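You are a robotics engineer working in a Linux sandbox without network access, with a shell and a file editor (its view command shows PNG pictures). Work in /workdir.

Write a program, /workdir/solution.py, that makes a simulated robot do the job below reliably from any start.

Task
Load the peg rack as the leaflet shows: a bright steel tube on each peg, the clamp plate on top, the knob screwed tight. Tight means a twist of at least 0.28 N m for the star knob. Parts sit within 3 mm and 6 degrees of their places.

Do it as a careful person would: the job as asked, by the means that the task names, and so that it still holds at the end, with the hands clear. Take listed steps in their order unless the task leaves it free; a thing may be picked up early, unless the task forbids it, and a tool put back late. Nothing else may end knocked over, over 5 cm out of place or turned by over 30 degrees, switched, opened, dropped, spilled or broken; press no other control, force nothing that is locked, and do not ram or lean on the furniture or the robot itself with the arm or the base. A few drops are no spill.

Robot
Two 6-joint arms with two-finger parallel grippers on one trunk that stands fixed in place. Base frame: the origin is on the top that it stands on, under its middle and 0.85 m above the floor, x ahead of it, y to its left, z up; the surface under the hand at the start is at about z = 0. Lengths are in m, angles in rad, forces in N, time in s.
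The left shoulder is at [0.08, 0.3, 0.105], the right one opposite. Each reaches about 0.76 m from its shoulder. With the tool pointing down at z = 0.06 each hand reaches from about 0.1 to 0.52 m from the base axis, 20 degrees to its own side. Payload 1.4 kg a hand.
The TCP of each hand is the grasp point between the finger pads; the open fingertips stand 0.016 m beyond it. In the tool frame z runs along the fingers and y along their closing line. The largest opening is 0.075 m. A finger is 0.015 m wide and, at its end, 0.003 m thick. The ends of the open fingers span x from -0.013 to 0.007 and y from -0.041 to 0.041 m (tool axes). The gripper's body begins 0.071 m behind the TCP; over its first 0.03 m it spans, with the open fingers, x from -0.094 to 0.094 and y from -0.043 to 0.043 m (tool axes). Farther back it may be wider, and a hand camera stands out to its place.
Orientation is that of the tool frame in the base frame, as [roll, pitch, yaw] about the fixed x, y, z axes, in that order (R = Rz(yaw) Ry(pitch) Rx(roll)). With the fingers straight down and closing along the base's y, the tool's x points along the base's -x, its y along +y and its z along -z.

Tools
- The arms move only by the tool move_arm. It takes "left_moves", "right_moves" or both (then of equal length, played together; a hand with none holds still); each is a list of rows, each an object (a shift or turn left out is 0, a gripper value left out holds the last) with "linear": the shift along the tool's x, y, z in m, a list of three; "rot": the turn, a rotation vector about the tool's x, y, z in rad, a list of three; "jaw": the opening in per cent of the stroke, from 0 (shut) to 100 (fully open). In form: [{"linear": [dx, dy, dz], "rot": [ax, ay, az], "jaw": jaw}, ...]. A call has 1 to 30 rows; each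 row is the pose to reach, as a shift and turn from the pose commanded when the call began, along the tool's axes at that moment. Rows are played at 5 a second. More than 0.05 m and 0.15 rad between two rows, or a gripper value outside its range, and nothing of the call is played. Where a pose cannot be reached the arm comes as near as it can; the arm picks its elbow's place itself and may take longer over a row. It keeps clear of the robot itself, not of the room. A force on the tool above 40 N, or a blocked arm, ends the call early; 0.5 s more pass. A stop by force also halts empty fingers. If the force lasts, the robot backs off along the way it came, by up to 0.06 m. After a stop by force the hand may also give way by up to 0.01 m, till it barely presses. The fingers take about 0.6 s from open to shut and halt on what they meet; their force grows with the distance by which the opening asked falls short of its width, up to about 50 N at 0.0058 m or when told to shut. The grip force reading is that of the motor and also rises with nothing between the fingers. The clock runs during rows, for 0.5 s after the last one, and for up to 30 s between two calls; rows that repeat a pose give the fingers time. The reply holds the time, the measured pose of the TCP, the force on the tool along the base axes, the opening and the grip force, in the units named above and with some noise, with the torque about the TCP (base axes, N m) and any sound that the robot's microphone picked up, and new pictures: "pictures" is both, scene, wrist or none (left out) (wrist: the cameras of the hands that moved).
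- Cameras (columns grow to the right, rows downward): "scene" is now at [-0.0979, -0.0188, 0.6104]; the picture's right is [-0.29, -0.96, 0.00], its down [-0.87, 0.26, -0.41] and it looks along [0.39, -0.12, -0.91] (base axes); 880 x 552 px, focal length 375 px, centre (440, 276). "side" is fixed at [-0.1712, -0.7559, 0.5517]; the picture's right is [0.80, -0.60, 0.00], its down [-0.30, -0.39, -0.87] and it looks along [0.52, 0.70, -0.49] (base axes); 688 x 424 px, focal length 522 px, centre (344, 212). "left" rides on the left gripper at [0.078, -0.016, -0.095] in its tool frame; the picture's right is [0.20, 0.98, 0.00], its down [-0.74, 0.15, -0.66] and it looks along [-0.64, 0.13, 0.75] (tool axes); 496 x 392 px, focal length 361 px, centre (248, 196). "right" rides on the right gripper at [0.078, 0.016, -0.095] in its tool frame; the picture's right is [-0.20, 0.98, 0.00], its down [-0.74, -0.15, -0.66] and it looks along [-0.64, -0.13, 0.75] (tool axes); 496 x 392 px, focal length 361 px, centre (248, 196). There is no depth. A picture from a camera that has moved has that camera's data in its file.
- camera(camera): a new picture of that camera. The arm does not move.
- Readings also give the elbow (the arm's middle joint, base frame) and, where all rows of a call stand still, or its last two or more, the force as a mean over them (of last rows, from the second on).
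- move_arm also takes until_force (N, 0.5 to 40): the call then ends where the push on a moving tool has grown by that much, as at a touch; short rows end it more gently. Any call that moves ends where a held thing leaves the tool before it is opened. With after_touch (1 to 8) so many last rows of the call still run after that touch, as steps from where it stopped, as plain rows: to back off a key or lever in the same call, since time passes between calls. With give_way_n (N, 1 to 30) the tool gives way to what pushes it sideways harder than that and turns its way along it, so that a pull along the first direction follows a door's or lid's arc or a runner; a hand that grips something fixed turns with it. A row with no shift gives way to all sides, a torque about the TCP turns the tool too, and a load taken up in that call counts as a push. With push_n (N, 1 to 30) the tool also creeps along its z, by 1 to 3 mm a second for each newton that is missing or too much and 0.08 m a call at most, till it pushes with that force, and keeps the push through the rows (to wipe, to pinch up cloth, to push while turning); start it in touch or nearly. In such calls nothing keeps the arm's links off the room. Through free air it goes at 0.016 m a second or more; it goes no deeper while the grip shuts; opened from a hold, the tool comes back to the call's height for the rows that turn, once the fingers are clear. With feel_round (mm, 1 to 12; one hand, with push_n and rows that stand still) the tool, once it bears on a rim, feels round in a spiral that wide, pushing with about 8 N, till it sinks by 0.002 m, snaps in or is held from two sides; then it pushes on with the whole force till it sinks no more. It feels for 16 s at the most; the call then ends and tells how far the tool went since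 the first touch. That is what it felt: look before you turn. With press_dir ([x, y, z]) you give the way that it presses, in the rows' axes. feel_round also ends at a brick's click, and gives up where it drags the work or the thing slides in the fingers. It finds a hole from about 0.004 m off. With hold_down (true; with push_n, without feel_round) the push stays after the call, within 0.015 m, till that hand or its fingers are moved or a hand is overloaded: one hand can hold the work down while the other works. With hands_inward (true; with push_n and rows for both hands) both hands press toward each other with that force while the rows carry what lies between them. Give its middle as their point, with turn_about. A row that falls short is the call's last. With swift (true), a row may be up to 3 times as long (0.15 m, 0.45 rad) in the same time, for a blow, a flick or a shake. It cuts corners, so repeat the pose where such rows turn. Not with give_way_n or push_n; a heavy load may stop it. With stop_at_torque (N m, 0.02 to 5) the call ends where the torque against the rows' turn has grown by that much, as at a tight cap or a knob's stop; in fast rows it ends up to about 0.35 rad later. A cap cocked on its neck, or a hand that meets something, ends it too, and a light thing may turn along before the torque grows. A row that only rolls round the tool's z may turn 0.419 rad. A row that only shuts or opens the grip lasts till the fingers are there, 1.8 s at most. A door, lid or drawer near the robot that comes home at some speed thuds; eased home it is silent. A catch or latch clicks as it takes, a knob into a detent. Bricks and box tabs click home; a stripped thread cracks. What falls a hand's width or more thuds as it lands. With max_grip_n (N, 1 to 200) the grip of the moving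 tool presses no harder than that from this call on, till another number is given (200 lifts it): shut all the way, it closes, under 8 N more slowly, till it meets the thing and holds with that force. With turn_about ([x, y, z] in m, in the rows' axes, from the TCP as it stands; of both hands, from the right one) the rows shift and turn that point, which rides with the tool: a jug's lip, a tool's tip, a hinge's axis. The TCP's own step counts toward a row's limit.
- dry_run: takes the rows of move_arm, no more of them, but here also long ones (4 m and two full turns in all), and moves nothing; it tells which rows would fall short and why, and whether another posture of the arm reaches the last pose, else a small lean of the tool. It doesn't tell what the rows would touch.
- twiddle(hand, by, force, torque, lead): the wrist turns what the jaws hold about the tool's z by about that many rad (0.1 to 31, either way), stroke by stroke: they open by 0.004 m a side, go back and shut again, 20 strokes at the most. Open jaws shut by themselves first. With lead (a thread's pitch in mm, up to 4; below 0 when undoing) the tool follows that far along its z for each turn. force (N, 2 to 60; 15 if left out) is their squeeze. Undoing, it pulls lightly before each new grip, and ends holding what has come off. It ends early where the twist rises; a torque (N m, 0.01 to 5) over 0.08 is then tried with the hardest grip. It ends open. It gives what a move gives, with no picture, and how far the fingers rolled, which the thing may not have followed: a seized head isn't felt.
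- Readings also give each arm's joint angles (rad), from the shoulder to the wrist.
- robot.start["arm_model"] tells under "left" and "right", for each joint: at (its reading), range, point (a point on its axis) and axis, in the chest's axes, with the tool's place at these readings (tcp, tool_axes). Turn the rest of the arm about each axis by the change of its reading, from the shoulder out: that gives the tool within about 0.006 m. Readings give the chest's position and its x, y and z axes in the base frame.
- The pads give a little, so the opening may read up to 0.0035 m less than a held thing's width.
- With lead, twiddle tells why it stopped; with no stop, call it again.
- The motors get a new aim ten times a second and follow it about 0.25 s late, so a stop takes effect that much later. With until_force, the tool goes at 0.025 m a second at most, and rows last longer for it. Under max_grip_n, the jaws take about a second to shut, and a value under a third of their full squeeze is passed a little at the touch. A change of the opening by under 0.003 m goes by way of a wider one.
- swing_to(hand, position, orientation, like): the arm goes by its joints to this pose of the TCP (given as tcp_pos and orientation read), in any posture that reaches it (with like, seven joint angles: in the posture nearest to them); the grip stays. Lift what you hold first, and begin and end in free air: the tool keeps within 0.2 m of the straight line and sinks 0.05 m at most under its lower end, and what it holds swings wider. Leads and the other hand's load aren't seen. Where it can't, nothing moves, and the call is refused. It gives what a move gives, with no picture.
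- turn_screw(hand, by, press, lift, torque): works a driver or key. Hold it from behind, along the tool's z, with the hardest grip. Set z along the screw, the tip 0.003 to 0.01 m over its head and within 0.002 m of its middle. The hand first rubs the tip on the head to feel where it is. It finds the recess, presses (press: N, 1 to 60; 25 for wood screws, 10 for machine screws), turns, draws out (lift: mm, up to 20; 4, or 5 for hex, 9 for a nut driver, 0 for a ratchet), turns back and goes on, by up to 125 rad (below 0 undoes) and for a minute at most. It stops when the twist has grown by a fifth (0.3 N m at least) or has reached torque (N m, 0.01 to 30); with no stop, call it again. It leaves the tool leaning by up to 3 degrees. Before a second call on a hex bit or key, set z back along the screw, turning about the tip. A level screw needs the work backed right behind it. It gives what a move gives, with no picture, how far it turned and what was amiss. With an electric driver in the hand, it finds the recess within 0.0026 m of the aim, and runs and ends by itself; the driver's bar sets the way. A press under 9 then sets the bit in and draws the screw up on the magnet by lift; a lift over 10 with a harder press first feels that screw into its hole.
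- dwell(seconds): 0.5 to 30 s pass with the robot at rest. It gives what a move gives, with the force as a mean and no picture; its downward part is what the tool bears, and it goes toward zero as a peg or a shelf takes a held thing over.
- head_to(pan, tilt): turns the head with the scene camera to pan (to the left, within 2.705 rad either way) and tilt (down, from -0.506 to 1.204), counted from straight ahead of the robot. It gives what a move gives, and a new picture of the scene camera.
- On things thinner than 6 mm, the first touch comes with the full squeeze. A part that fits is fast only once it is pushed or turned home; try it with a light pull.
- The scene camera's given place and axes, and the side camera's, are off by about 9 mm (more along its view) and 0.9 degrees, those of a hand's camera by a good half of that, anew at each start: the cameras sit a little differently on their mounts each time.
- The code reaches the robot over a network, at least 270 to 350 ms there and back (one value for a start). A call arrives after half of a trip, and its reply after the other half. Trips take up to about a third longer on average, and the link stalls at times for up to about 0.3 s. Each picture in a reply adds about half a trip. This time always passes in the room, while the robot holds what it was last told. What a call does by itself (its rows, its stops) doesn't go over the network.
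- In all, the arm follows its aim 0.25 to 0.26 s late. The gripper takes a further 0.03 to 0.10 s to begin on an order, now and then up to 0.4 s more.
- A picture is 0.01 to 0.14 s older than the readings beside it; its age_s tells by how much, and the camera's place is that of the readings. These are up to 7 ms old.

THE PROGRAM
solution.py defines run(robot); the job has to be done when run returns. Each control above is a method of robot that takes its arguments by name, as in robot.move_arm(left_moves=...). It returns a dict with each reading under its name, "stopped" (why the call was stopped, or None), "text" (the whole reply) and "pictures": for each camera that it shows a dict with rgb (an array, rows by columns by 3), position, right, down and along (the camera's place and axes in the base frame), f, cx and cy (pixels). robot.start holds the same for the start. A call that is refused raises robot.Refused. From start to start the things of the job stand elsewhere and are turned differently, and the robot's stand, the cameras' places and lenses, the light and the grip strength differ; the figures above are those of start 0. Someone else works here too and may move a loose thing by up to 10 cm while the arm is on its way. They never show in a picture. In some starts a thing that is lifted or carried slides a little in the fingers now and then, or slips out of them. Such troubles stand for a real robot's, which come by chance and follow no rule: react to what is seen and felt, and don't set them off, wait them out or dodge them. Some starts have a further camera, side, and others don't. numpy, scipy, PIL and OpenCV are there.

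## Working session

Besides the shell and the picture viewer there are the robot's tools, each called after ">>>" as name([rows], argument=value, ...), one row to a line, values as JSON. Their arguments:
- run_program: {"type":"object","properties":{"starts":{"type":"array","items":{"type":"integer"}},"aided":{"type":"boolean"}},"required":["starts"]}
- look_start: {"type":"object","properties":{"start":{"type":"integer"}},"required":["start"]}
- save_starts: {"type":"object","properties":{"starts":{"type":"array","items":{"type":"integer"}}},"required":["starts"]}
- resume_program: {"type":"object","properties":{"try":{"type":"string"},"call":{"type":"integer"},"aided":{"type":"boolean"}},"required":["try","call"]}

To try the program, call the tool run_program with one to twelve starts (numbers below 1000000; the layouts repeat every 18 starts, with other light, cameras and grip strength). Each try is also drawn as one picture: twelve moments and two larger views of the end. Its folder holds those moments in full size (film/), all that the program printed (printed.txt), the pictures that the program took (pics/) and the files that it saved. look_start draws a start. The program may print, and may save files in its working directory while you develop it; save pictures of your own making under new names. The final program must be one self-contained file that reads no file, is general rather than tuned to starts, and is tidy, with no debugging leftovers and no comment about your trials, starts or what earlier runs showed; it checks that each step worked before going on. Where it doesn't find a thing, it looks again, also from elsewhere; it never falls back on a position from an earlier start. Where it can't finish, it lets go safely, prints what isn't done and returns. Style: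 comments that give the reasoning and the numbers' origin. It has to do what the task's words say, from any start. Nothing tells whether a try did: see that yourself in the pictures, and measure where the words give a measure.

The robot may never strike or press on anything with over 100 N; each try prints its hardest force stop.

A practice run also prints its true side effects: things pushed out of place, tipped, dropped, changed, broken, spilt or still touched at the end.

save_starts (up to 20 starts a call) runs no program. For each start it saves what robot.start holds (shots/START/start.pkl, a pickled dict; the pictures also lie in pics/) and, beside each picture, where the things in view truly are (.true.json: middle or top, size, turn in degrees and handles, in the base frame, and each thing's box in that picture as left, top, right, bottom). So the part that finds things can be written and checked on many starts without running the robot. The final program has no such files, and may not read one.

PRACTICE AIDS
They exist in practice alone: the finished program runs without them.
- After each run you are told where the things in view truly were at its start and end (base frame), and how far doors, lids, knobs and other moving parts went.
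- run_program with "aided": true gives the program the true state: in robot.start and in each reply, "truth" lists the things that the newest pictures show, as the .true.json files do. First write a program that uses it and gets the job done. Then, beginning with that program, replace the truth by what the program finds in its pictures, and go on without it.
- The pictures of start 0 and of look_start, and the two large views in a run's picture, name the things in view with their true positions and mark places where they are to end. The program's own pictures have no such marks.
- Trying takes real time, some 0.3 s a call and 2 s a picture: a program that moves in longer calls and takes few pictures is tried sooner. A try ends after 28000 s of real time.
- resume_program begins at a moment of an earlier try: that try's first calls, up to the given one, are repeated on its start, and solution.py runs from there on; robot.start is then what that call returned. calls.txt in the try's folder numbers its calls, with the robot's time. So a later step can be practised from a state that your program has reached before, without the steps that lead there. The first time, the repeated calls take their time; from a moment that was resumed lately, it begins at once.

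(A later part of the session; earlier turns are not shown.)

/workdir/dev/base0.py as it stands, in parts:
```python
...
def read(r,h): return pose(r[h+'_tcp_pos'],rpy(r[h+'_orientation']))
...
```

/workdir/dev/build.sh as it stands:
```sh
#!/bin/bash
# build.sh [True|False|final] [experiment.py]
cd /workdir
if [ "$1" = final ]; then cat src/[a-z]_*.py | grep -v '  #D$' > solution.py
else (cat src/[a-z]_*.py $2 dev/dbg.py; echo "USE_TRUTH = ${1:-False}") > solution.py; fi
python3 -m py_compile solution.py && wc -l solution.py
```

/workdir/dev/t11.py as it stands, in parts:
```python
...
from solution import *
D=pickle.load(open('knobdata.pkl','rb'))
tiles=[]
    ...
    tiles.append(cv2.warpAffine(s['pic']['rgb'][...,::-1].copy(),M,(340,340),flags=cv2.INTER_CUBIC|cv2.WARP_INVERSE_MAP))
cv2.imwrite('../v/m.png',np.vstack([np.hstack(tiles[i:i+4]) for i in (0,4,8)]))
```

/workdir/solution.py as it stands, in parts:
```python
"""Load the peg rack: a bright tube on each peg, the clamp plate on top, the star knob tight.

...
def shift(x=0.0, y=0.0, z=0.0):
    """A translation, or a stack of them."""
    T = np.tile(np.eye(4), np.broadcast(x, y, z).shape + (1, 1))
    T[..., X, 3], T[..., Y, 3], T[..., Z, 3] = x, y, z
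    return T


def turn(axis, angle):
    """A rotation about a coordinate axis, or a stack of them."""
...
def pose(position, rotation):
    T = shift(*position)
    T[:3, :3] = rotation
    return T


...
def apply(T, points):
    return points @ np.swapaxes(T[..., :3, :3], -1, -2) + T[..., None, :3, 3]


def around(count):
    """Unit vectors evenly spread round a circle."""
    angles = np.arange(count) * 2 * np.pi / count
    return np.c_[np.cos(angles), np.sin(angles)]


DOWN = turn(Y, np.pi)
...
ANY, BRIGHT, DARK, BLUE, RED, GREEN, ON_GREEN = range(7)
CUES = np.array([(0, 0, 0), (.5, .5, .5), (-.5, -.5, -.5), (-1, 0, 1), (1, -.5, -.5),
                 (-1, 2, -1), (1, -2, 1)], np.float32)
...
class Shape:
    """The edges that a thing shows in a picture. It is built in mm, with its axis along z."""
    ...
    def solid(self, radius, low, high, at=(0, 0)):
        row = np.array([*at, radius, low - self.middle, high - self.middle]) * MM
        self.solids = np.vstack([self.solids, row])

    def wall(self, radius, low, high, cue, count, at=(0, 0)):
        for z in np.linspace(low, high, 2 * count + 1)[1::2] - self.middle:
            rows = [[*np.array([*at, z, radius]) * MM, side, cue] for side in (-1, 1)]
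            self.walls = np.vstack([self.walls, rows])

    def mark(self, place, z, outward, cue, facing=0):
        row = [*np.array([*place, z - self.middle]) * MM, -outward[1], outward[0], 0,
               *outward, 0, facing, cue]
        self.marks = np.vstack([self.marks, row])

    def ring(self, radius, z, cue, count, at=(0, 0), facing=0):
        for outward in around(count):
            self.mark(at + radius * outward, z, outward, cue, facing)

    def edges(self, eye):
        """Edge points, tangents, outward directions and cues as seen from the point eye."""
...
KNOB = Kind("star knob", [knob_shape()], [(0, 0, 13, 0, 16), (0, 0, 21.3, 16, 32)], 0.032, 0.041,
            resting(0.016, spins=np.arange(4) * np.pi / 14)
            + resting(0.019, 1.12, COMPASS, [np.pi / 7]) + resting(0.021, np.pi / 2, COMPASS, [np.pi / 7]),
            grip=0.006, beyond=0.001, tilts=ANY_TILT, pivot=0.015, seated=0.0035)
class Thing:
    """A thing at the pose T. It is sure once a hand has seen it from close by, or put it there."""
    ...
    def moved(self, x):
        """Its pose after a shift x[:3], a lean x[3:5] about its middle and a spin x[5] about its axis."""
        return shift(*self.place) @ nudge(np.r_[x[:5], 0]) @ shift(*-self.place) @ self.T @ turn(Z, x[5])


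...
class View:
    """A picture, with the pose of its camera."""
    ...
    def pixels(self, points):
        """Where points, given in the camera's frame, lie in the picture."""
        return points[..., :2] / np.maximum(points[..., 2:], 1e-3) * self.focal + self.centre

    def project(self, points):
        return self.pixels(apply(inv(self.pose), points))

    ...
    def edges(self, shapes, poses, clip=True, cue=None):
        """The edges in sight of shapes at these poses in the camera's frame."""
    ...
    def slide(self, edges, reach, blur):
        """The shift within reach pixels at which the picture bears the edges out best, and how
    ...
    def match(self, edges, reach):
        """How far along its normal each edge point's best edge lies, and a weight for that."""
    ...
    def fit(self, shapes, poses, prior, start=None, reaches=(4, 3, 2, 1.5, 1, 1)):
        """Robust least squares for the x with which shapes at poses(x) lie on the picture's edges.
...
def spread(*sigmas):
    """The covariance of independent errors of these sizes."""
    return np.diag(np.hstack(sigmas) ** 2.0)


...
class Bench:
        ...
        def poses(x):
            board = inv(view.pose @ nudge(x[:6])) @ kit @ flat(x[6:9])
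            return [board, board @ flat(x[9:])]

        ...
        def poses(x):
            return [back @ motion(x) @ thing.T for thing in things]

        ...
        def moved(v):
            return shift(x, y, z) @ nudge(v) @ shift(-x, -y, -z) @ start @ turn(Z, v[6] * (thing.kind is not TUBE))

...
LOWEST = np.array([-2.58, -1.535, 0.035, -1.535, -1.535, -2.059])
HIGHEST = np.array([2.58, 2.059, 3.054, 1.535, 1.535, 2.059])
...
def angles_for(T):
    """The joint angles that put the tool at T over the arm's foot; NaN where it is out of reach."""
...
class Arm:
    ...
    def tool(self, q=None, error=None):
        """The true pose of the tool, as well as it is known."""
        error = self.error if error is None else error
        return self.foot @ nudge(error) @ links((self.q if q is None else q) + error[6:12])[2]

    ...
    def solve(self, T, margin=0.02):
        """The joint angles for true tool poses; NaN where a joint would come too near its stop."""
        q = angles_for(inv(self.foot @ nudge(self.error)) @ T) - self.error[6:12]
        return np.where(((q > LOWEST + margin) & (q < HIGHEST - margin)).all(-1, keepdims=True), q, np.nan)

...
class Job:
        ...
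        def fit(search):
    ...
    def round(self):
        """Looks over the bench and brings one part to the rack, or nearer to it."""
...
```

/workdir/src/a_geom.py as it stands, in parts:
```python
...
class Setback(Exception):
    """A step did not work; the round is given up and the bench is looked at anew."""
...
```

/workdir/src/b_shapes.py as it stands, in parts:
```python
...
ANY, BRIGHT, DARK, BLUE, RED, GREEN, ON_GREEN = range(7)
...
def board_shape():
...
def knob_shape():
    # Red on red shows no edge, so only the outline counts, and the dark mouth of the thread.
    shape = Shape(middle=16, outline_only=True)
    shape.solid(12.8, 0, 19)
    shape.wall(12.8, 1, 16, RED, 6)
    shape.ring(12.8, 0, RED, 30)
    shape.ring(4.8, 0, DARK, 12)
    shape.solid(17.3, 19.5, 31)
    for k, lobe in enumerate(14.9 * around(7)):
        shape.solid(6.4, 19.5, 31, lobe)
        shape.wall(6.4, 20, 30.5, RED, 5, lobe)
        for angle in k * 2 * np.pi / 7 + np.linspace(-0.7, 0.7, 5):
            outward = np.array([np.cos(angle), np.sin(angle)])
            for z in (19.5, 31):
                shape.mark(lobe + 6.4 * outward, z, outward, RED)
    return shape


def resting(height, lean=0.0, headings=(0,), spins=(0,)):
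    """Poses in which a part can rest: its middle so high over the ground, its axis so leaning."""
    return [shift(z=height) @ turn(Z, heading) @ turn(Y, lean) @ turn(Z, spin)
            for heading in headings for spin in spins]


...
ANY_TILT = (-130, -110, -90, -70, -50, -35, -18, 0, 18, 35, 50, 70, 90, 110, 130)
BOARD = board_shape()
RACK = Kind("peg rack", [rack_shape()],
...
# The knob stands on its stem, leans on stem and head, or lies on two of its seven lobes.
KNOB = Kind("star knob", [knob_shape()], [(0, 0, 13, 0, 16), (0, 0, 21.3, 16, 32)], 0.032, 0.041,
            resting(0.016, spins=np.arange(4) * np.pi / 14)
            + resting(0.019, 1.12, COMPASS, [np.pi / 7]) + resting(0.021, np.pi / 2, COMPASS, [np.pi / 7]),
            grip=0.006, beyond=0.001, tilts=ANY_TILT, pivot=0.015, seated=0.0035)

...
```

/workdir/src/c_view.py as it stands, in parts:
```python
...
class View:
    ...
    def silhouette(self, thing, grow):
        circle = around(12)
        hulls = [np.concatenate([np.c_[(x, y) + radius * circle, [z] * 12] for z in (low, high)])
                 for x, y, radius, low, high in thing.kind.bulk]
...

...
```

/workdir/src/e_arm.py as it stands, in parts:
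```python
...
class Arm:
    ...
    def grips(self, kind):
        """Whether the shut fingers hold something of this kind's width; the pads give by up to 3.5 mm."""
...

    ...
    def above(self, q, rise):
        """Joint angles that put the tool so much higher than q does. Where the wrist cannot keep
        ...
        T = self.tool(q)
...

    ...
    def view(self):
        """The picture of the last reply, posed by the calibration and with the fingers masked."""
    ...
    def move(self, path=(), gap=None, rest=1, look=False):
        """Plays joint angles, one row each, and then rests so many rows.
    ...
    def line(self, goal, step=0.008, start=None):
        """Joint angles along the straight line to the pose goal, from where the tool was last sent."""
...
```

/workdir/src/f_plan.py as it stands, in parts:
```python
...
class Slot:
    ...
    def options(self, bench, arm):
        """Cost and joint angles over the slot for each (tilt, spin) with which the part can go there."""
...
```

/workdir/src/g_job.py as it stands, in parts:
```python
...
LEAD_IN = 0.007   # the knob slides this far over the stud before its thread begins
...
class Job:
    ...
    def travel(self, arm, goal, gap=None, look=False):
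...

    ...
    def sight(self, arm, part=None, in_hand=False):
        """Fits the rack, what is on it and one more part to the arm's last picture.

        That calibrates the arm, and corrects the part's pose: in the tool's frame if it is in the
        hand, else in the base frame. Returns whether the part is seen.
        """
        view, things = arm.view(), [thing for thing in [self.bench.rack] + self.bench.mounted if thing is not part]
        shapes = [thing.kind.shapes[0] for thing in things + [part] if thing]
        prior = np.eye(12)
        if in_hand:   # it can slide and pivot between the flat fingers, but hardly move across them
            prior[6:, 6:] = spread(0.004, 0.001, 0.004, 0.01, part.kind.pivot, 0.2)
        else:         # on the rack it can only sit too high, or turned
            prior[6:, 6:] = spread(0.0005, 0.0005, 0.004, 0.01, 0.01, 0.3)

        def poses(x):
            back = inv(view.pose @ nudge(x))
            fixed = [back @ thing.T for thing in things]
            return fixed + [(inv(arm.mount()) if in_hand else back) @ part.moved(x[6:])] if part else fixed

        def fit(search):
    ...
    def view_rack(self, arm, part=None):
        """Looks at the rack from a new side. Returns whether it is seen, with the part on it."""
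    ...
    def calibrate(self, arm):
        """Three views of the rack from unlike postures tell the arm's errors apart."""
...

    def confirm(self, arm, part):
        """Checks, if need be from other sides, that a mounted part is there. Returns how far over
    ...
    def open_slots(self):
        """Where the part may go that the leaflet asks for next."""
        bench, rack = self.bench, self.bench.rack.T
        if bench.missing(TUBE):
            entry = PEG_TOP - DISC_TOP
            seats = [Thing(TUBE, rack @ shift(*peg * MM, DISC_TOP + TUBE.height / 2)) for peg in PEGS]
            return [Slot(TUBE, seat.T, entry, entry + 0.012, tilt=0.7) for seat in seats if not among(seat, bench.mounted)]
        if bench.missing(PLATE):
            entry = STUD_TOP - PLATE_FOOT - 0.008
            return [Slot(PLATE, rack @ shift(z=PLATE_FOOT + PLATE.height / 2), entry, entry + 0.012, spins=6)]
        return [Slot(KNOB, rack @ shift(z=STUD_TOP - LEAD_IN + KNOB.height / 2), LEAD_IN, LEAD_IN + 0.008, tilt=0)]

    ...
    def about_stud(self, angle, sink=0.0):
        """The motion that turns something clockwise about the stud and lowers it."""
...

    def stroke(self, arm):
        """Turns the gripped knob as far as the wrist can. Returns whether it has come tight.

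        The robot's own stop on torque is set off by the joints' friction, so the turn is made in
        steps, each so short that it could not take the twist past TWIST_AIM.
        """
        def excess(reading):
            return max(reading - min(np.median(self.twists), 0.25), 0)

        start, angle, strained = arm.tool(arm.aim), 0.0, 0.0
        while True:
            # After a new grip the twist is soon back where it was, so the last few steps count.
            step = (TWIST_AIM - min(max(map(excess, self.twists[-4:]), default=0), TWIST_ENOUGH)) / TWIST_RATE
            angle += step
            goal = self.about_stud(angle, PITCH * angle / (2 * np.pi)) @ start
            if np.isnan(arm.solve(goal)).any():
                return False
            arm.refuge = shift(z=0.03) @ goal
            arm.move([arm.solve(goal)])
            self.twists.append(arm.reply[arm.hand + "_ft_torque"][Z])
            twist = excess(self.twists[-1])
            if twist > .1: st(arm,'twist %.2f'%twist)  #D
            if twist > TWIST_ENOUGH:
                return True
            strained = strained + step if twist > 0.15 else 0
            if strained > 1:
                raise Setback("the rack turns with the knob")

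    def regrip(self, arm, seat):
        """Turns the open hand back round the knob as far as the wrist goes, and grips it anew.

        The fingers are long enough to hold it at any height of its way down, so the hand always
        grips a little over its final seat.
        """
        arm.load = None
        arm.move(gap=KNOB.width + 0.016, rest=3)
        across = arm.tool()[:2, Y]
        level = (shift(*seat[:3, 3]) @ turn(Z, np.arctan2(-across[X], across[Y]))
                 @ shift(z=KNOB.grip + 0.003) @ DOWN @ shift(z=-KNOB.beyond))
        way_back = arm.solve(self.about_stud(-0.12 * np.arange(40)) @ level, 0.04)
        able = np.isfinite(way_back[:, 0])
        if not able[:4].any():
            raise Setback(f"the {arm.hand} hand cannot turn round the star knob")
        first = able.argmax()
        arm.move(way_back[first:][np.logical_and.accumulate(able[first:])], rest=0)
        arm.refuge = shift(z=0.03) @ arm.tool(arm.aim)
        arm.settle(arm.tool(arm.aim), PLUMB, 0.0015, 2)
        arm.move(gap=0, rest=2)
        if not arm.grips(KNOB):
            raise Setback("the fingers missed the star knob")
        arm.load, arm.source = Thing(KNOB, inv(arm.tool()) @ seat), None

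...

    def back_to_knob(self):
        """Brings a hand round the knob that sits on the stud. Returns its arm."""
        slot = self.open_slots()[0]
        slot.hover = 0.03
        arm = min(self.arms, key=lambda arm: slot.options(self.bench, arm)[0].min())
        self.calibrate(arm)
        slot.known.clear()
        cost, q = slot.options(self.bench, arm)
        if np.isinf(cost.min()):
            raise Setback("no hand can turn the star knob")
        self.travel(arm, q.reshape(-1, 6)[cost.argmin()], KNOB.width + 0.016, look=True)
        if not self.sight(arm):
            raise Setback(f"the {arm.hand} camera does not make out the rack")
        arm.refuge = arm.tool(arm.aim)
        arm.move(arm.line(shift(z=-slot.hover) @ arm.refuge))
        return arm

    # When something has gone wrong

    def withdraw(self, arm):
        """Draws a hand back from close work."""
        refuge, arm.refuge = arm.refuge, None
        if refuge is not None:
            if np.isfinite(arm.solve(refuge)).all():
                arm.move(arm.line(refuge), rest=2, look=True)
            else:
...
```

View /workdir/v/m.png

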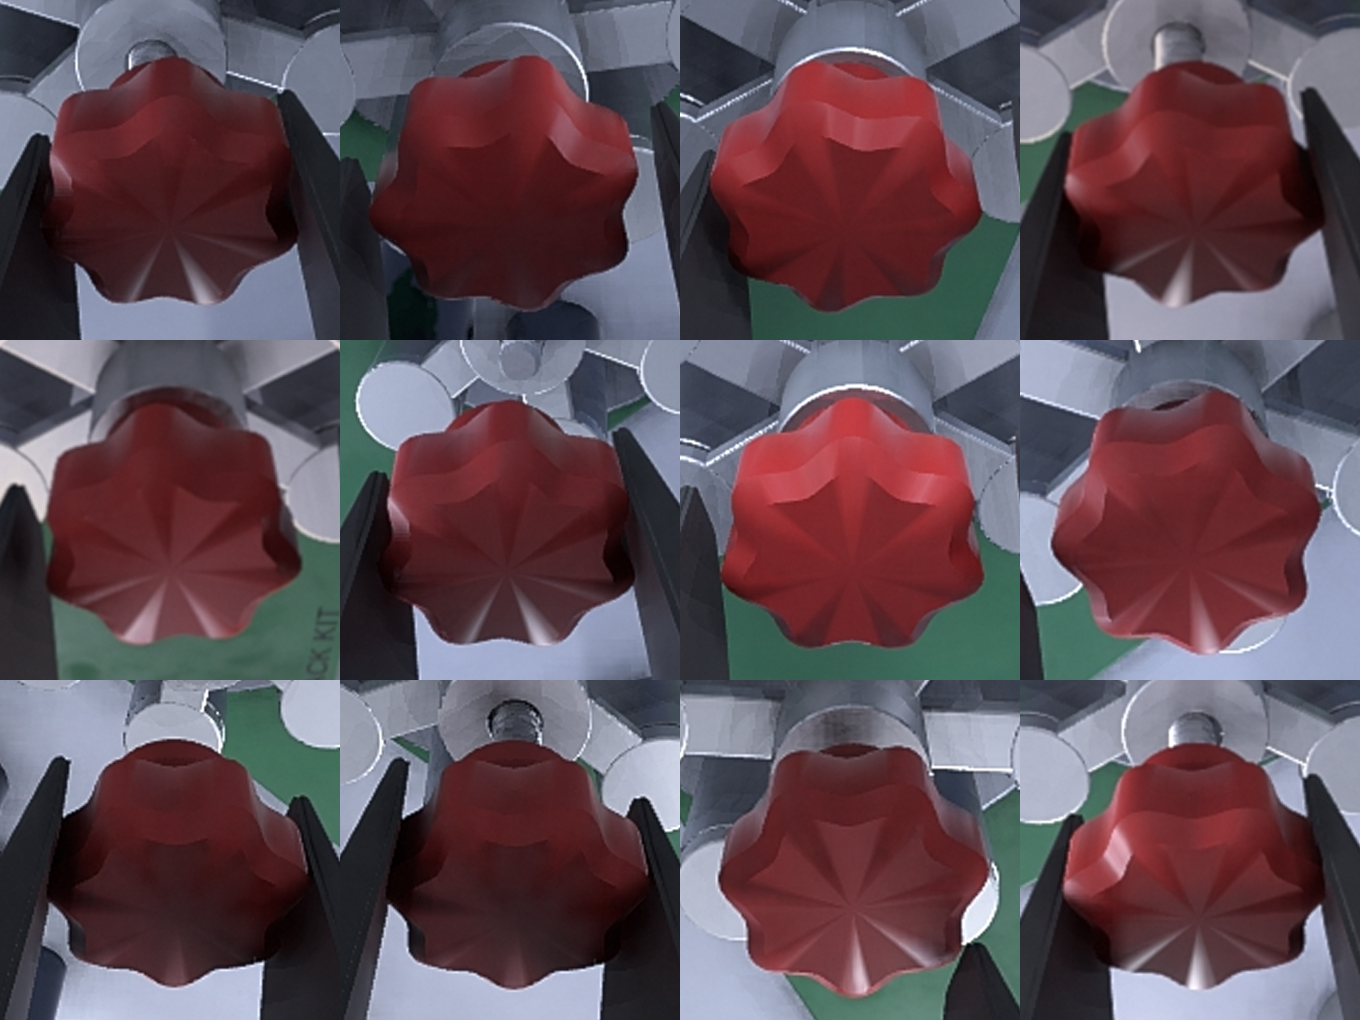

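```bash
cd /workdir/dev; export OMP_NUM_THREADS=1 OPENBLAS_NUM_THREADS=1; cat > t12.py <<'E'
import sys,pickle,glob,numpy as np,cv2
sys.path.insert(0,'..')
import solution as S
from solution import *
np.set_printoptions(precision=2,suppress=True)
D=pickle.load(open('knobdata.pkl','rb'))
S.CUES[RED]=eval(sys.argv[1])
def model(p):
    rs,c,rho,z1,z2,ct,zt=p
    shape = Shape(middle=16, outline_only=True)
    shape.solid(rs, 0, z1); shape.wall(rs, 1, 15, RED, 6); shape.ring(rs, 0, RED, 30)
    shape.solid(17.3, z1, z2); shape.solid(14.8, z2, zt)
    for k, out in enumerate(around(7)):
        lobe=c*out
        shape.solid(rho, z1, z2, lobe); shape.wall(rho, z1+.5, z2-.5, RED, 5, lobe)
        shape.solid(rho*.85, z2, zt, ct*out)
        for angle in k * 2 * np.pi / 7 + np.linspace(-0.6, 0.6, 5):
            o = np.array([np.cos(angle), np.sin(angle)])
            for z in (z1, z2): shape.mark(lobe + rho * o, z, o, RED)
            shape.mark(ct*out + .85*rho * o, zt, o, RED)
    return shape
p=np.array([12.8,16.3,5,19.5,29.5,13.9,31.6])
data=[]
for d in D[::1]:
    s=d['s']; tr=[t for t in s['truth'] if t['name']=='star knob'][0]
    if tr['tilt']>1: continue
    v=View(s['pic']); v.pose=d['camT']
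    T=shift(*d['true']); back=inv(v.pose); sh=model(p)
    spin=max(np.arange(14)*np.pi/49,key=lambda a:v.slide(v.edges([sh],[back@T@turn(Z,a)]),1,1)[1])
    data.append([v,Thing(KNOB,T@turn(Z,spin)),np.zeros(6),d])
print(len(data))
prior=spread([.0006]*3,.012,.012,.2)
def allpts(sh,T):
    return sh.edges(inv(T)[:3,3])[0]
for it in range(6):
    sh=model(p); H=np.eye(7)*.3; g=np.zeros(7); tot=[0,0]
    for row in data:
        v,th,x,d=row; back=inv(v.pose); poses=lambda x:[back@th.moved(x)]
        x,_,b,n=v.fit([sh],poses,prior,x,(2,1.5,1)); row[2]=x; tot[0]+=b[0]; tot[1]+=n[0]
        T=poses(x)[0]; e=v.edges([sh],[T]); off,w=v.match(e,1.5)
        P=allpts(sh,T); idx=np.array([np.argmin(norm(P-q,axis=1)) for q in e.points])
        f=lambda sh,T0,T:(v.pixels(apply(T,allpts(sh,T0)[idx]))*e.normals).sum(1)
        f0=f(sh,T,T)
        if row is data[0]: ms=[model(p+.01*k) for k in np.eye(7)]
        Jp=np.array([(f(m,T,T)-f0)/.01 for m in ms]).T
        Jx=np.array([(f(sh,T,poses(x+1e-5*k)[0])-f0)/1e-5 for k in np.eye(6)]).T
        w=w/(1+(off/.8)**2)**2*.3
        A=(Jx.T*w)@Jx+inv(prior); B=(Jx.T*w)@Jp
        H+=(Jp.T*w)@Jp-B.T@np.linalg.solve(A,B); g+=(Jp.T*w)@off-B.T@np.linalg.solve(A,(Jx.T*w)@off-inv(prior)@x)
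    p=p+np.linalg.solve(H,g); print(p,np.sqrt(np.diag(inv(H))),tot[0]/tot[1],tot[1]/len(data))
sh=model(p); E=[]
for v,th,x,d in data:
    back=inv(v.pose); tool=v.pose@inv(d['s']['extra'][0])
    x,_,b,n=v.fit([sh],lambda x:[back@th.moved(x)],spread([.004]*3,.012,.012,.2),x,(3,2,1.5,1,1))
    E.append(x[:3]@tool[:3,:3]*1000)
E=np.array(E); print('mean',E.mean(0),'sd',E.std(0),'max',abs(E).max(0))
tiles=[]
for v,th,x,d in [data[i] for i in np.linspace(0,len(data)-1,12).astype(int)]:
    c=v.project(d['true'][None])[0]; k=.03*v.focal/norm(d['true']-v.pose[:3,3])
    M=np.array([[k/170,0,c[0]-k],[0,k/170,c[1]-k]])
    im=cv2.warpAffine(d['s']['pic']['rgb'][...,::-1].copy(),M,(340,340),flags=cv2.INTER_CUBIC|cv2.WARP_INVERSE_MAP)
    e=v.edges([sh],[inv(v.pose)@th.moved(x)]); off,w=v.match(e,1)
    for q,g in zip(e.pixels,(w>.2)&(abs(off)<1)): cv2.circle(im,tuple(((q-c+k)*170/k).round().astype(int).tolist()),1,(0,255,255) if g else (255,128,0),-1)
    tiles.append(im)
cv2.imwrite('../v/m.png',np.vstack([np.hstack(tiles[i:i+4]) for i in (0,4,8)]))
E
rm -f ../v/m.png; python3 t12.py "(1,-.5,-.5)" | tail -2;  python3 t12.py "(0.3,-1,0)"
```

```text
[12.76 17.06  4.86 17.76 29.21 16.98 30.04] [0.07 0.15 0.13 0.15 0.11 0.19 0.19] 0.7307692307692307 95.43529411764706
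mean [ 0.02 -0.02 -0.03] sd [0.46 0.49 0.64] max [1.11 1.25 1.31]
85
[12.74 16.46  5.   19.67 29.46 14.28 31.66] [0.07 0.18 0.15 0.34 0.11 0.53 0.46] 0.4957925231066354 85.28235294117647
[12.74 16.69  4.95 19.71 29.36 14.92 31.36] [0.07 0.15 0.13 0.33 0.11 0.41 0.37] 0.5878279398055667 88.34117647058824
[12.75 16.83  4.91 19.59 29.27 15.83 30.7 ] [0.07 0.13 0.11 0.3  0.11 0.38 0.35] 0.6478085576798023 90.45882352941176
[12.73 16.89  4.9  19.41 29.22 16.73 30.01] [0.07 0.13 0.11 0.28 0.11 0.31 0.29] 0.6615423707279888 92.6
[12.73 16.92  4.9  19.15 29.19 17.18 29.67] [0.07 0.13 0.11 0.27 0.11 0.18 0.18] 0.6642371234207969 96.84705882352941
[12.72 16.92  4.91 18.8  29.17 17.46 29.42] [0.07 0.13 0.11 0.25 0.11 0.13 0.14] 0.6689614935822638 100.82352941176471
mean [ 0.08 -0.   -0.08] sd [0.62 0.44 0.65] max [2.17 1.03 2.37]
```

View /workdir/v/m.png

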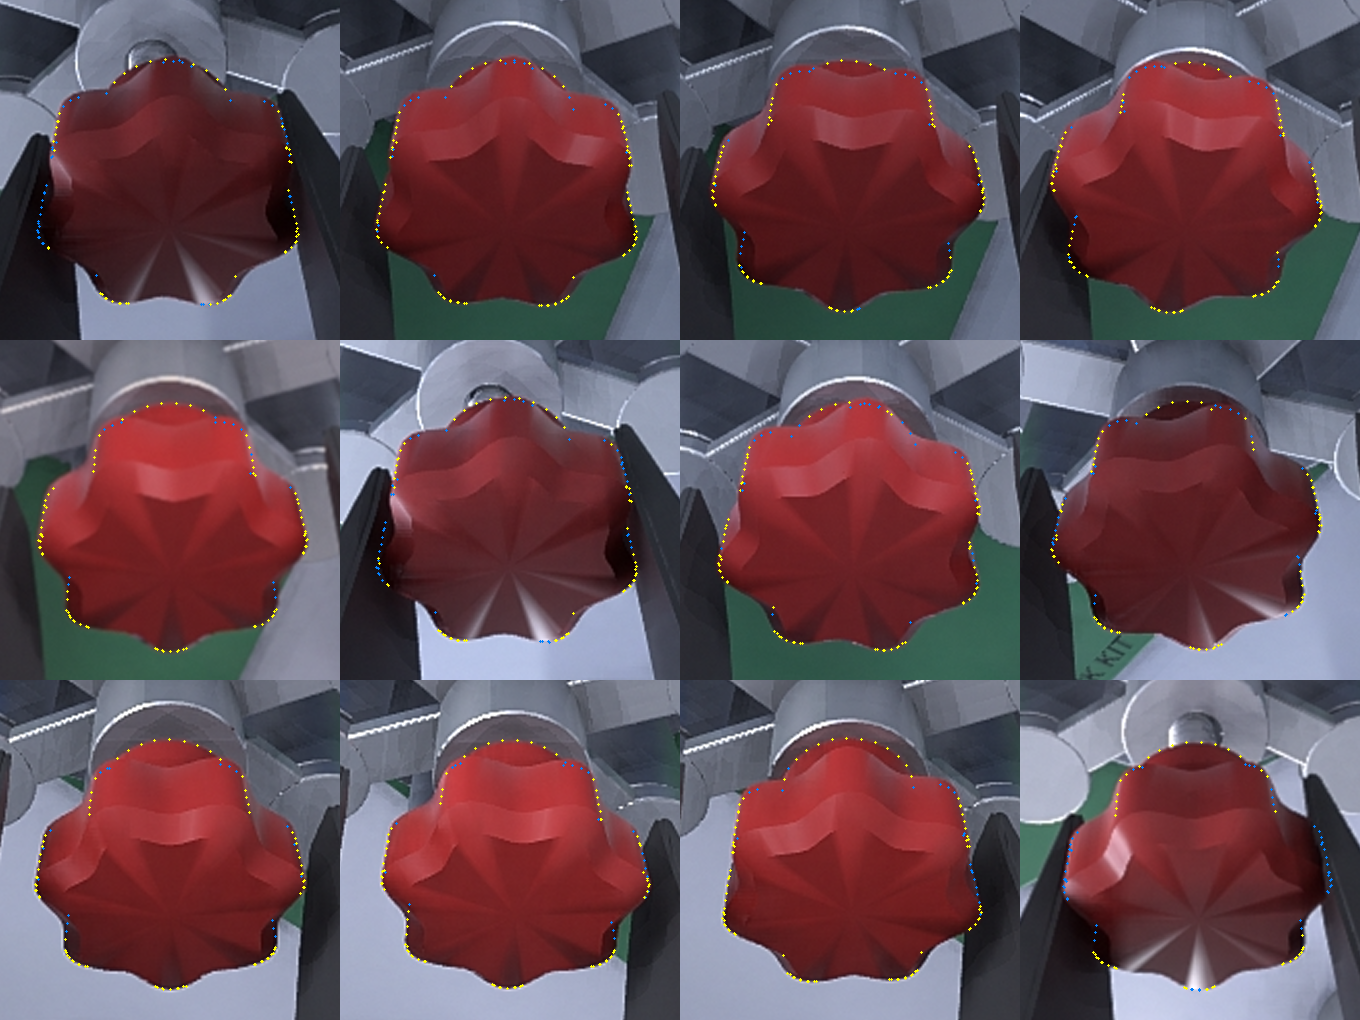

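```bash
cd /workdir/dev; export OMP_NUM_THREADS=1 OPENBLAS_NUM_THREADS=1; sed -i 's/p=np.array(\[12.8,16.3,5,19.5,29.5,13.9,31.6\])/p=np.array([12.8,17,4.9,17.2,29.3,13.9,31.6])/; s/H=np.eye(7)\*.3/H=np.diag([.3]*5+[1e6]*2)/' t12.py; (python3 t12.py "(1,-.5,-.5)" | tail -2) & python3 t12.py "(0.6,-1,0)" | tail -2; wait; python3 t12.py "(0.3,-1,0)" | tail -2 &  python3 t12.py "(0.8,-1,0)" | tail -2; wait
```

```text
[12.81 16.23  5.59 17.1  29.04 13.9  31.6 ] [0.07 0.11 0.09 0.12 0.09 0.   0.  ] 0.7500676223965377 86.98823529411764
mean [-0.1  -0.04 -0.05] sd [0.47 0.46 0.53] max [1.4  1.07 1.54]
[12.73 16.53  5.35 17.37 29.24 13.9  31.6 ] [0.07 0.12 0.1  0.12 0.1  0.   0.  ] 0.7112627036057357 84.50588235294117
mean [-0.06 -0.02  0.01] sd [0.45 0.51 0.61] max [1.2  1.38 1.35]
[12.78 16.23  5.57 17.13 29.03 13.9  31.6 ] [0.07 0.11 0.09 0.12 0.09 0.   0.  ] 0.7243477085304854 87.02352941176471
mean [-0.08 -0.03 -0.08] sd [0.48 0.44 0.53] max [1.36 0.99 1.55]
[12.81 16.24  5.61 17.16 29.04 13.9  31.6 ] [0.07 0.11 0.09 0.12 0.09 0.   0.  ] 0.7582477014602488 87.01176470588236
mean [-0.1  -0.05 -0.06] sd [0.45 0.46 0.53] max [1.38 1.08 1.43]
```

```bash
cd /workdir/dev; ls; cat > t13.py <<'E'
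import sys,numpy as np
sys.path.insert(0,'..')
from solution import *
np.set_printoptions(precision=2,suppress=True,linewidth=200)
for rack in [(.275,-.03),(.275,-.13),(.225,-.13),(.275,-.43),(.225,.02)]:
  for tilt in (0,-8,-14):
    for z in (.126+.003,.135,.15):
        T=shift(0,0,0)@inv(shift(.06,-.3))@shift(*rack,z)@turn(Z,np.arange(72)*np.pi/36)@shift(z=.006)@turn(Y,np.radians(tilt))@DOWN@shift(z=-.001)
        q=angles_for(T); q=q[abs(q[:,5])<2.03]; q=q[np.argsort(q[:,5])]
        print(rack,tilt,z,'room',np.minimum(q-LOWEST,HIGHEST-q)[:,:5].min(1)[::4], 'span',len(q)*5)
E
python3 t13.py | head -27
```

```text
L
S
base0.py
build.sh
cal1.py
cal2.py
cal3.py
cal4.py
cal5.py
crops.py
dbg.py
err1.py
err2.py
err3.py
err4.pkl
err4.py
err5.py
ex1.py
ex2.py
ex3.py
ex4.py
ex5.py
ex6.py
kin.py
knobdata.pkl
mock.py
mont.py
rel.py
selfc.py
summ.py
t1.py
t10.py
t11.py
t12.py
t2.py
t3.py
t4.py
t5.py
t6.py
t7.py
t8.py
t9.py
tr.py
util.py
vis0.py
(0.275, -0.03) 0 0.129 room [0.15 0.14 0.12 0.1  0.08 0.07 0.06 0.07 0.08 0.1  0.12 0.14 0.16] span 245
(0.275, -0.03) 0 0.135 room [0.13 0.12 0.1  0.07 0.06 0.04 0.04 0.04 0.06 0.08 0.1  0.12 0.13] span 245
(0.275, -0.03) 0 0.15 room [ 0.07  0.05  0.03  0.01 -0.01 -0.03 -0.03 -0.02 -0.01  0.01  0.04  0.06  0.07] span 245
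(0.275, -0.03) -8 0.129 room [0.06 0.11 0.15 0.19 0.22 0.24 0.25 0.24 0.22 0.18 0.14 0.1 ] span 240
(0.275, -0.03) -8 0.135 room [0.04 0.08 0.13 0.17 0.2  0.22 0.22 0.21 0.19 0.16 0.12 0.07] span 240
(0.275, -0.03) -8 0.15 room [-0.02  0.02  0.06  0.1   0.13  0.15  0.16  0.15  0.13  0.1   0.06  0.01] span 240
(0.275, -0.03) -14 0.129 room [0.01 0.1  0.19 0.27 0.34 0.37 0.38 0.35 0.3  0.22 0.13 0.04] span 230
(0.275, -0.03) -14 0.135 room [-0.02  0.07  0.17  0.25  0.31  0.35  0.36  0.33  0.27  0.2   0.11  0.01] span 230
(0.275, -0.03) -14 0.15 room [-0.08  0.01  0.1   0.19  0.25  0.29  0.29  0.27  0.21  0.13  0.04 -0.05] span 230
(0.275, -0.13) 0 0.129 room [0.17 0.18 0.18 0.17 0.17 0.16 0.16 0.16 0.17 0.17 0.18 0.18 0.17] span 250
(0.275, -0.13) 0 0.135 room [0.15 0.15 0.15 0.15 0.14 0.14 0.14 0.14 0.14 0.15 0.15 0.15 0.15] span 250
(0.275, -0.13) 0 0.15 room [0.09 0.09 0.09 0.09 0.08 0.08 0.08 0.08 0.08 0.09 0.09 0.09 0.09] span 250
(0.275, -0.13) -8 0.129 room [0.1  0.15 0.2  0.24 0.28 0.29 0.3  0.29 0.27 0.23 0.19 0.14] span 240
(0.275, -0.13) -8 0.135 room [0.08 0.13 0.18 0.22 0.25 0.27 0.28 0.27 0.24 0.21 0.16 0.11] span 240
(0.275, -0.13) -8 0.15 room [0.02 0.07 0.12 0.16 0.19 0.21 0.22 0.21 0.18 0.15 0.1  0.05] span 240
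(0.275, -0.13) -14 0.129 room [0.06 0.15 0.24 0.31 0.37 0.4  0.4  0.38 0.32 0.25 0.16 0.08] span 230
(0.275, -0.13) -14 0.135 room [0.04 0.13 0.21 0.29 0.35 0.38 0.38 0.35 0.3  0.22 0.14 0.05] span 230
(0.275, -0.13) -14 0.15 room [-0.02  0.07  0.15  0.23  0.29  0.32  0.32  0.29  0.24  0.17  0.08 -0.01] span 230
(0.225, -0.13) 0 0.129 room [0.15 0.16 0.17 0.18 0.18 0.18 0.18 0.18 0.18 0.18 0.17 0.17 0.16] span 255
(0.225, -0.13) 0 0.135 room [0.13 0.14 0.15 0.15 0.15 0.15 0.15 0.15 0.15 0.15 0.15 0.14 0.13] span 255
(0.225, -0.13) 0 0.15 room [0.07 0.08 0.09 0.09 0.09 0.09 0.09 0.09 0.09 0.09 0.09 0.08 0.07] span 255
(0.225, -0.13) -8 0.129 room [0.09 0.14 0.19 0.23 0.27 0.29 0.3  0.29 0.27 0.23 0.18 0.13] span 240
(0.225, -0.13) -8 0.135 room [0.07 0.11 0.16 0.21 0.24 0.27 0.27 0.26 0.24 0.21 0.16 0.11] span 240
(0.225, -0.13) -8 0.15 room [0.01 0.06 0.11 0.15 0.19 0.21 0.21 0.21 0.18 0.15 0.1  0.05] span 240
(0.225, -0.13) -14 0.129 room [0.05 0.13 0.21 0.29 0.35 0.38 0.39 0.36 0.32 0.25 0.16 0.08] span 235
(0.225, -0.13) -14 0.135 room [0.03 0.11 0.19 0.27 0.32 0.36 0.36 0.34 0.29 0.22 0.14 0.06] span 235
(0.225, -0.13) -14 0.15 room [-0.03  0.05  0.13  0.21  0.26  0.3   0.3   0.28  0.23  0.16  0.08 -0.  ] span 235
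```

```bash
cd /workdir; python3 - <<'E'
import re
def sub(f,a,b):
    s=open(f).read(); assert s.count(a)==1,(f,a,s.count(a)); open(f,'w').write(s.replace(a,b))
f='src/b_shapes.py'
s=open(f).read()
a=s.index('    shape.solid(12.8, 0, 19)'); b=s.index('def resting(')
s=s[:a]+'''    shape.solid(12.8, 0, 17)
    shape.wall(12.8, 1, 15, RED, 6)
    shape.ring(12.8, 0, RED, 30)
    shape.ring(4.8, 0, DARK, 12)
    shape.solid(17.3, 17.1, 29)
    shape.solid(14.8, 29, 31.6)
    for k, along in enumerate(around(7)):
        shape.solid(5.6, 17.1, 29, 16.2 * along)
        shape.wall(5.6, 17.6, 28.5, RED, 5, 16.2 * along)
        for angle in k * 2 * np.pi / 7 + np.linspace(-0.6, 0.6, 5):
            outward = np.array([np.cos(angle), np.sin(angle)])
            for z, size in (17.1, 1), (29, 1), (31.6, 0.85):   # its top is chamfered
                shape.mark(size * (16.2 * along + 5.6 * outward), z, outward, RED)
    return shape


'''+s[b:]
open(f,'w').write(s)
sub(f,"(0, 0, 21.3, 16, 32)]","(0, 0, 21.8, 17, 32)]")
sub(f,"grip=0.006, beyond=0.001, tilts=ANY_TILT, pivot=0.015, seated=0.0035)","grip=0.006, beyond=0.001, tilts=(KNOB_TILT,) + ANY_TILT, pivot=0.015, seated=0.003)")
sub(f,"BOARD = board_shape()","# Over the stud the wrist is near its stop, and has most room to turn with the fingers tilted so.\nKNOB_TILT = -5\nBOARD = board_shape()")
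f='src/g_job.py'
sub(f,"""        prior = np.eye(12)
""","""        prior = np.eye(12)
        if in_hand and part.kind is KNOB:   # the camera looks in between the fingers, and sees its flanks
            view.free |= view.silhouette(Thing(KNOB, arm.tool() @ part.T), 6)
""")
sub(f,"LEAD_IN, LEAD_IN + 0.008, tilt=0)]","LEAD_IN, LEAD_IN + 0.008, tilt=0.1)]")
sub(f,"""self.twists.append(arm.reply[arm.hand + "_ft_torque"][Z])""","""self.twists.append(-arm.tool()[:3, Z] @ arm.reply[arm.hand + "_ft_torque"])""")
sub(f,"""        level = (shift(*seat[:3, 3]) @ turn(Z, np.arctan2(-across[X], across[Y]))
                 @ shift(z=KNOB.grip + 0.003) @ DOWN @ shift(z=-KNOB.beyond))
        way_back = arm.solve(self.about_stud(-0.12 * np.arange(40)) @ level, 0.04)
""","""        grip = shift(*seat[:3, 3]) @ turn(Z, np.arctan2(-across[X], across[Y])) @ shift(z=0.003) @ grips(KNOB)[0]
        way_back = arm.solve(self.about_stud(-0.12 * np.arange(40)) @ grip, 0.04)
""")
s=open(f).read()
a=s.index('    def back_to_knob'); b=s.index('    # When something has gone wrong')
s=s[:a]+'''    def back_to_knob(self):
        """Checks that the knob still sits on the stud, and brings a hand round it. Returns its arm."""
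        slot = self.open_slots()[0]
        arm = min(self.arms, key=lambda arm: slot.options(self.bench, arm)[0].min())
        self.calibrate(arm)
        self.view_rack(arm)
        self.confirm(arm, self.bench.mounted[-1])
        cost, q = self.open_slots()[0].options(self.bench, arm)
        if np.isinf(cost.min()):
            raise Setback("no hand can turn the star knob")
        over = q.reshape(-1, 6)[cost.argmin()]
        self.travel(arm, arm.above(over, 0.02), KNOB.width + 0.016, look=True)
        if not self.sight(arm):
            raise Setback(f"the {arm.hand} camera does not make out the rack")
        arm.refuge = arm.tool(arm.aim)
        arm.move(arm.line(shift(z=-slot.hover) @ arm.tool(over)))
        return arm

'''+s[b:]
open(f,'w').write(s)
E
dev/build.sh False; cd dev; export OMP_NUM_THREADS=1 OPENBLAS_NUM_THREADS=1; cat t2.py; timeout 500 python3 t2.py 0 4 5 8 9 22 23 26 2>&1 | cut -c1-250
```

```text
1874 solution.py
import sys,json,time,glob,pickle
sys.path.insert(0,'/workdir/dev')
from util import loadpic
from mont import mont
exec(''.join(open(f).read() for f in sorted(glob.glob('/workdir/src/[a-g]_*.py'))))
log=lambda *a:0
EXTRA=0;Arm.find_mount=lambda *a:0
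np.set_printoptions(precision=3,suppress=True,linewidth=170)
RK=[(.275,-.03),(.275,-.13),(.225,-.13),(.275,-.03),(.275,-.08),(.275,-.03),(.275,.17),(.225,.02),(.275,-.03),(.275,-.43),(.275,-.43),(.275,-.03),(.275,-.13),(.275,-.13),(.225,.07),(.275,-.08),(.275,-.03),(.275,-.03)]
def draw(v,items,k=2,free=None):
    im=np.clip(v.image[...,::-1],0,255).astype(np.uint8)
    if free is not None: im[~free]=im[~free]*[1,.8,.6]
    im=cv2.resize(im,None,fx=k,fy=k,interpolation=cv2.INTER_CUBIC)
    for sh,T,c in items:
        for p in v.edges([sh],[inv(v.pose)@T],clip=False).pixels: cv2.circle(im,tuple(((p+.5)*k-.5).round().astype(int).tolist()),1 if k>2 else 0,c,-1)
    return im
class R: pass
def truth(s):
    return [x for x in json.load(open(f'/workdir/shots/{s}/pics/000_scene.true.json'))['things'] if x['name'] in('bright tube','clamp plate','star knob')]
def test(s):
    r=R();r.start=pickle.load(open(f'/workdir/shots/{s}/start.pkl','rb'));j=Job(r)
    v=View(r.start['pictures']['scene']);b=j.bench;t=time.time();N=b.find_kit(v)
    if N is None: print(s,'no kit');return
    v.pose=v.pose@N;off=np.r_[b.rack.place[:2]-RK[s%18],0];TT=truth(s)
    v.hide(v.silhouette(b.rack,1))
    for a in j.arms:a.mask(v)
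    free=v.free.copy()
    out=f'{s}';items=[];hit=[]
    wanted=lambda G:within_reach(G)&(abs(G[:,0]-b.rack.place[0])<.28)&(abs(G[:,1]-b.rack.place[1])<.6)
    F=b.look_over(v);last=v.free
    for kind,name,n in((KNOB,'star knob',1),(PLATE,'clamp plate',1),(TUBE,'bright tube',8)):
        K=[f for f in F if f.kind is kind];out+=' |'
        for th in K:
            d,k=min([(norm(th.place-off-x['centre']),k) for k,x in enumerate(TT) if x['name']==name]+[(1,0)])
            ok=d<.018 and (20<TT[k]['tilt']<160)!=th.standing
            if ok: hit.append(k)
            if not(ok and th.standing and d<.008): out+=f' {"" if th.standing else "L"}{th.score*100:.0f}'+((f'[{d*1000:.0f}]' if d>.008 else '') if ok else 'X')+('(%.0f-%.0f)'%th.sh if hasattr(th,'sh') else '')
            items.append((th.shape,th.T,(0,255,255) if ok else (0,0,255)))
    v.free=free
    miss=[x['name'][:2]+('L' if 20<x['tilt']<160 else '') for k,x in enumerate(TT) if k not in hit and v.shows(v.project(np.array([x['centre']])+off))[0]]
    print(out,'MISS %s'%miss if miss else '',f'{time.time()-t:.0f}s',flush=True);cv2.imwrite(f'/workdir/v/s{s}.png',draw(v,items,free=last))
if __name__=='__main__':
  for s in map(int,sys.argv[1:]): test(s)
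0 | | | L68(129-227)  16s
4 | | | L85(107-249)  15s
5 | | |  9s
8 | L91X | | MISS ['st'] 9s
9 no kit
22 | | 76[9] | L79(122-243)  14s
23 | | | 70[9]  4s
26 | | |  10s
```

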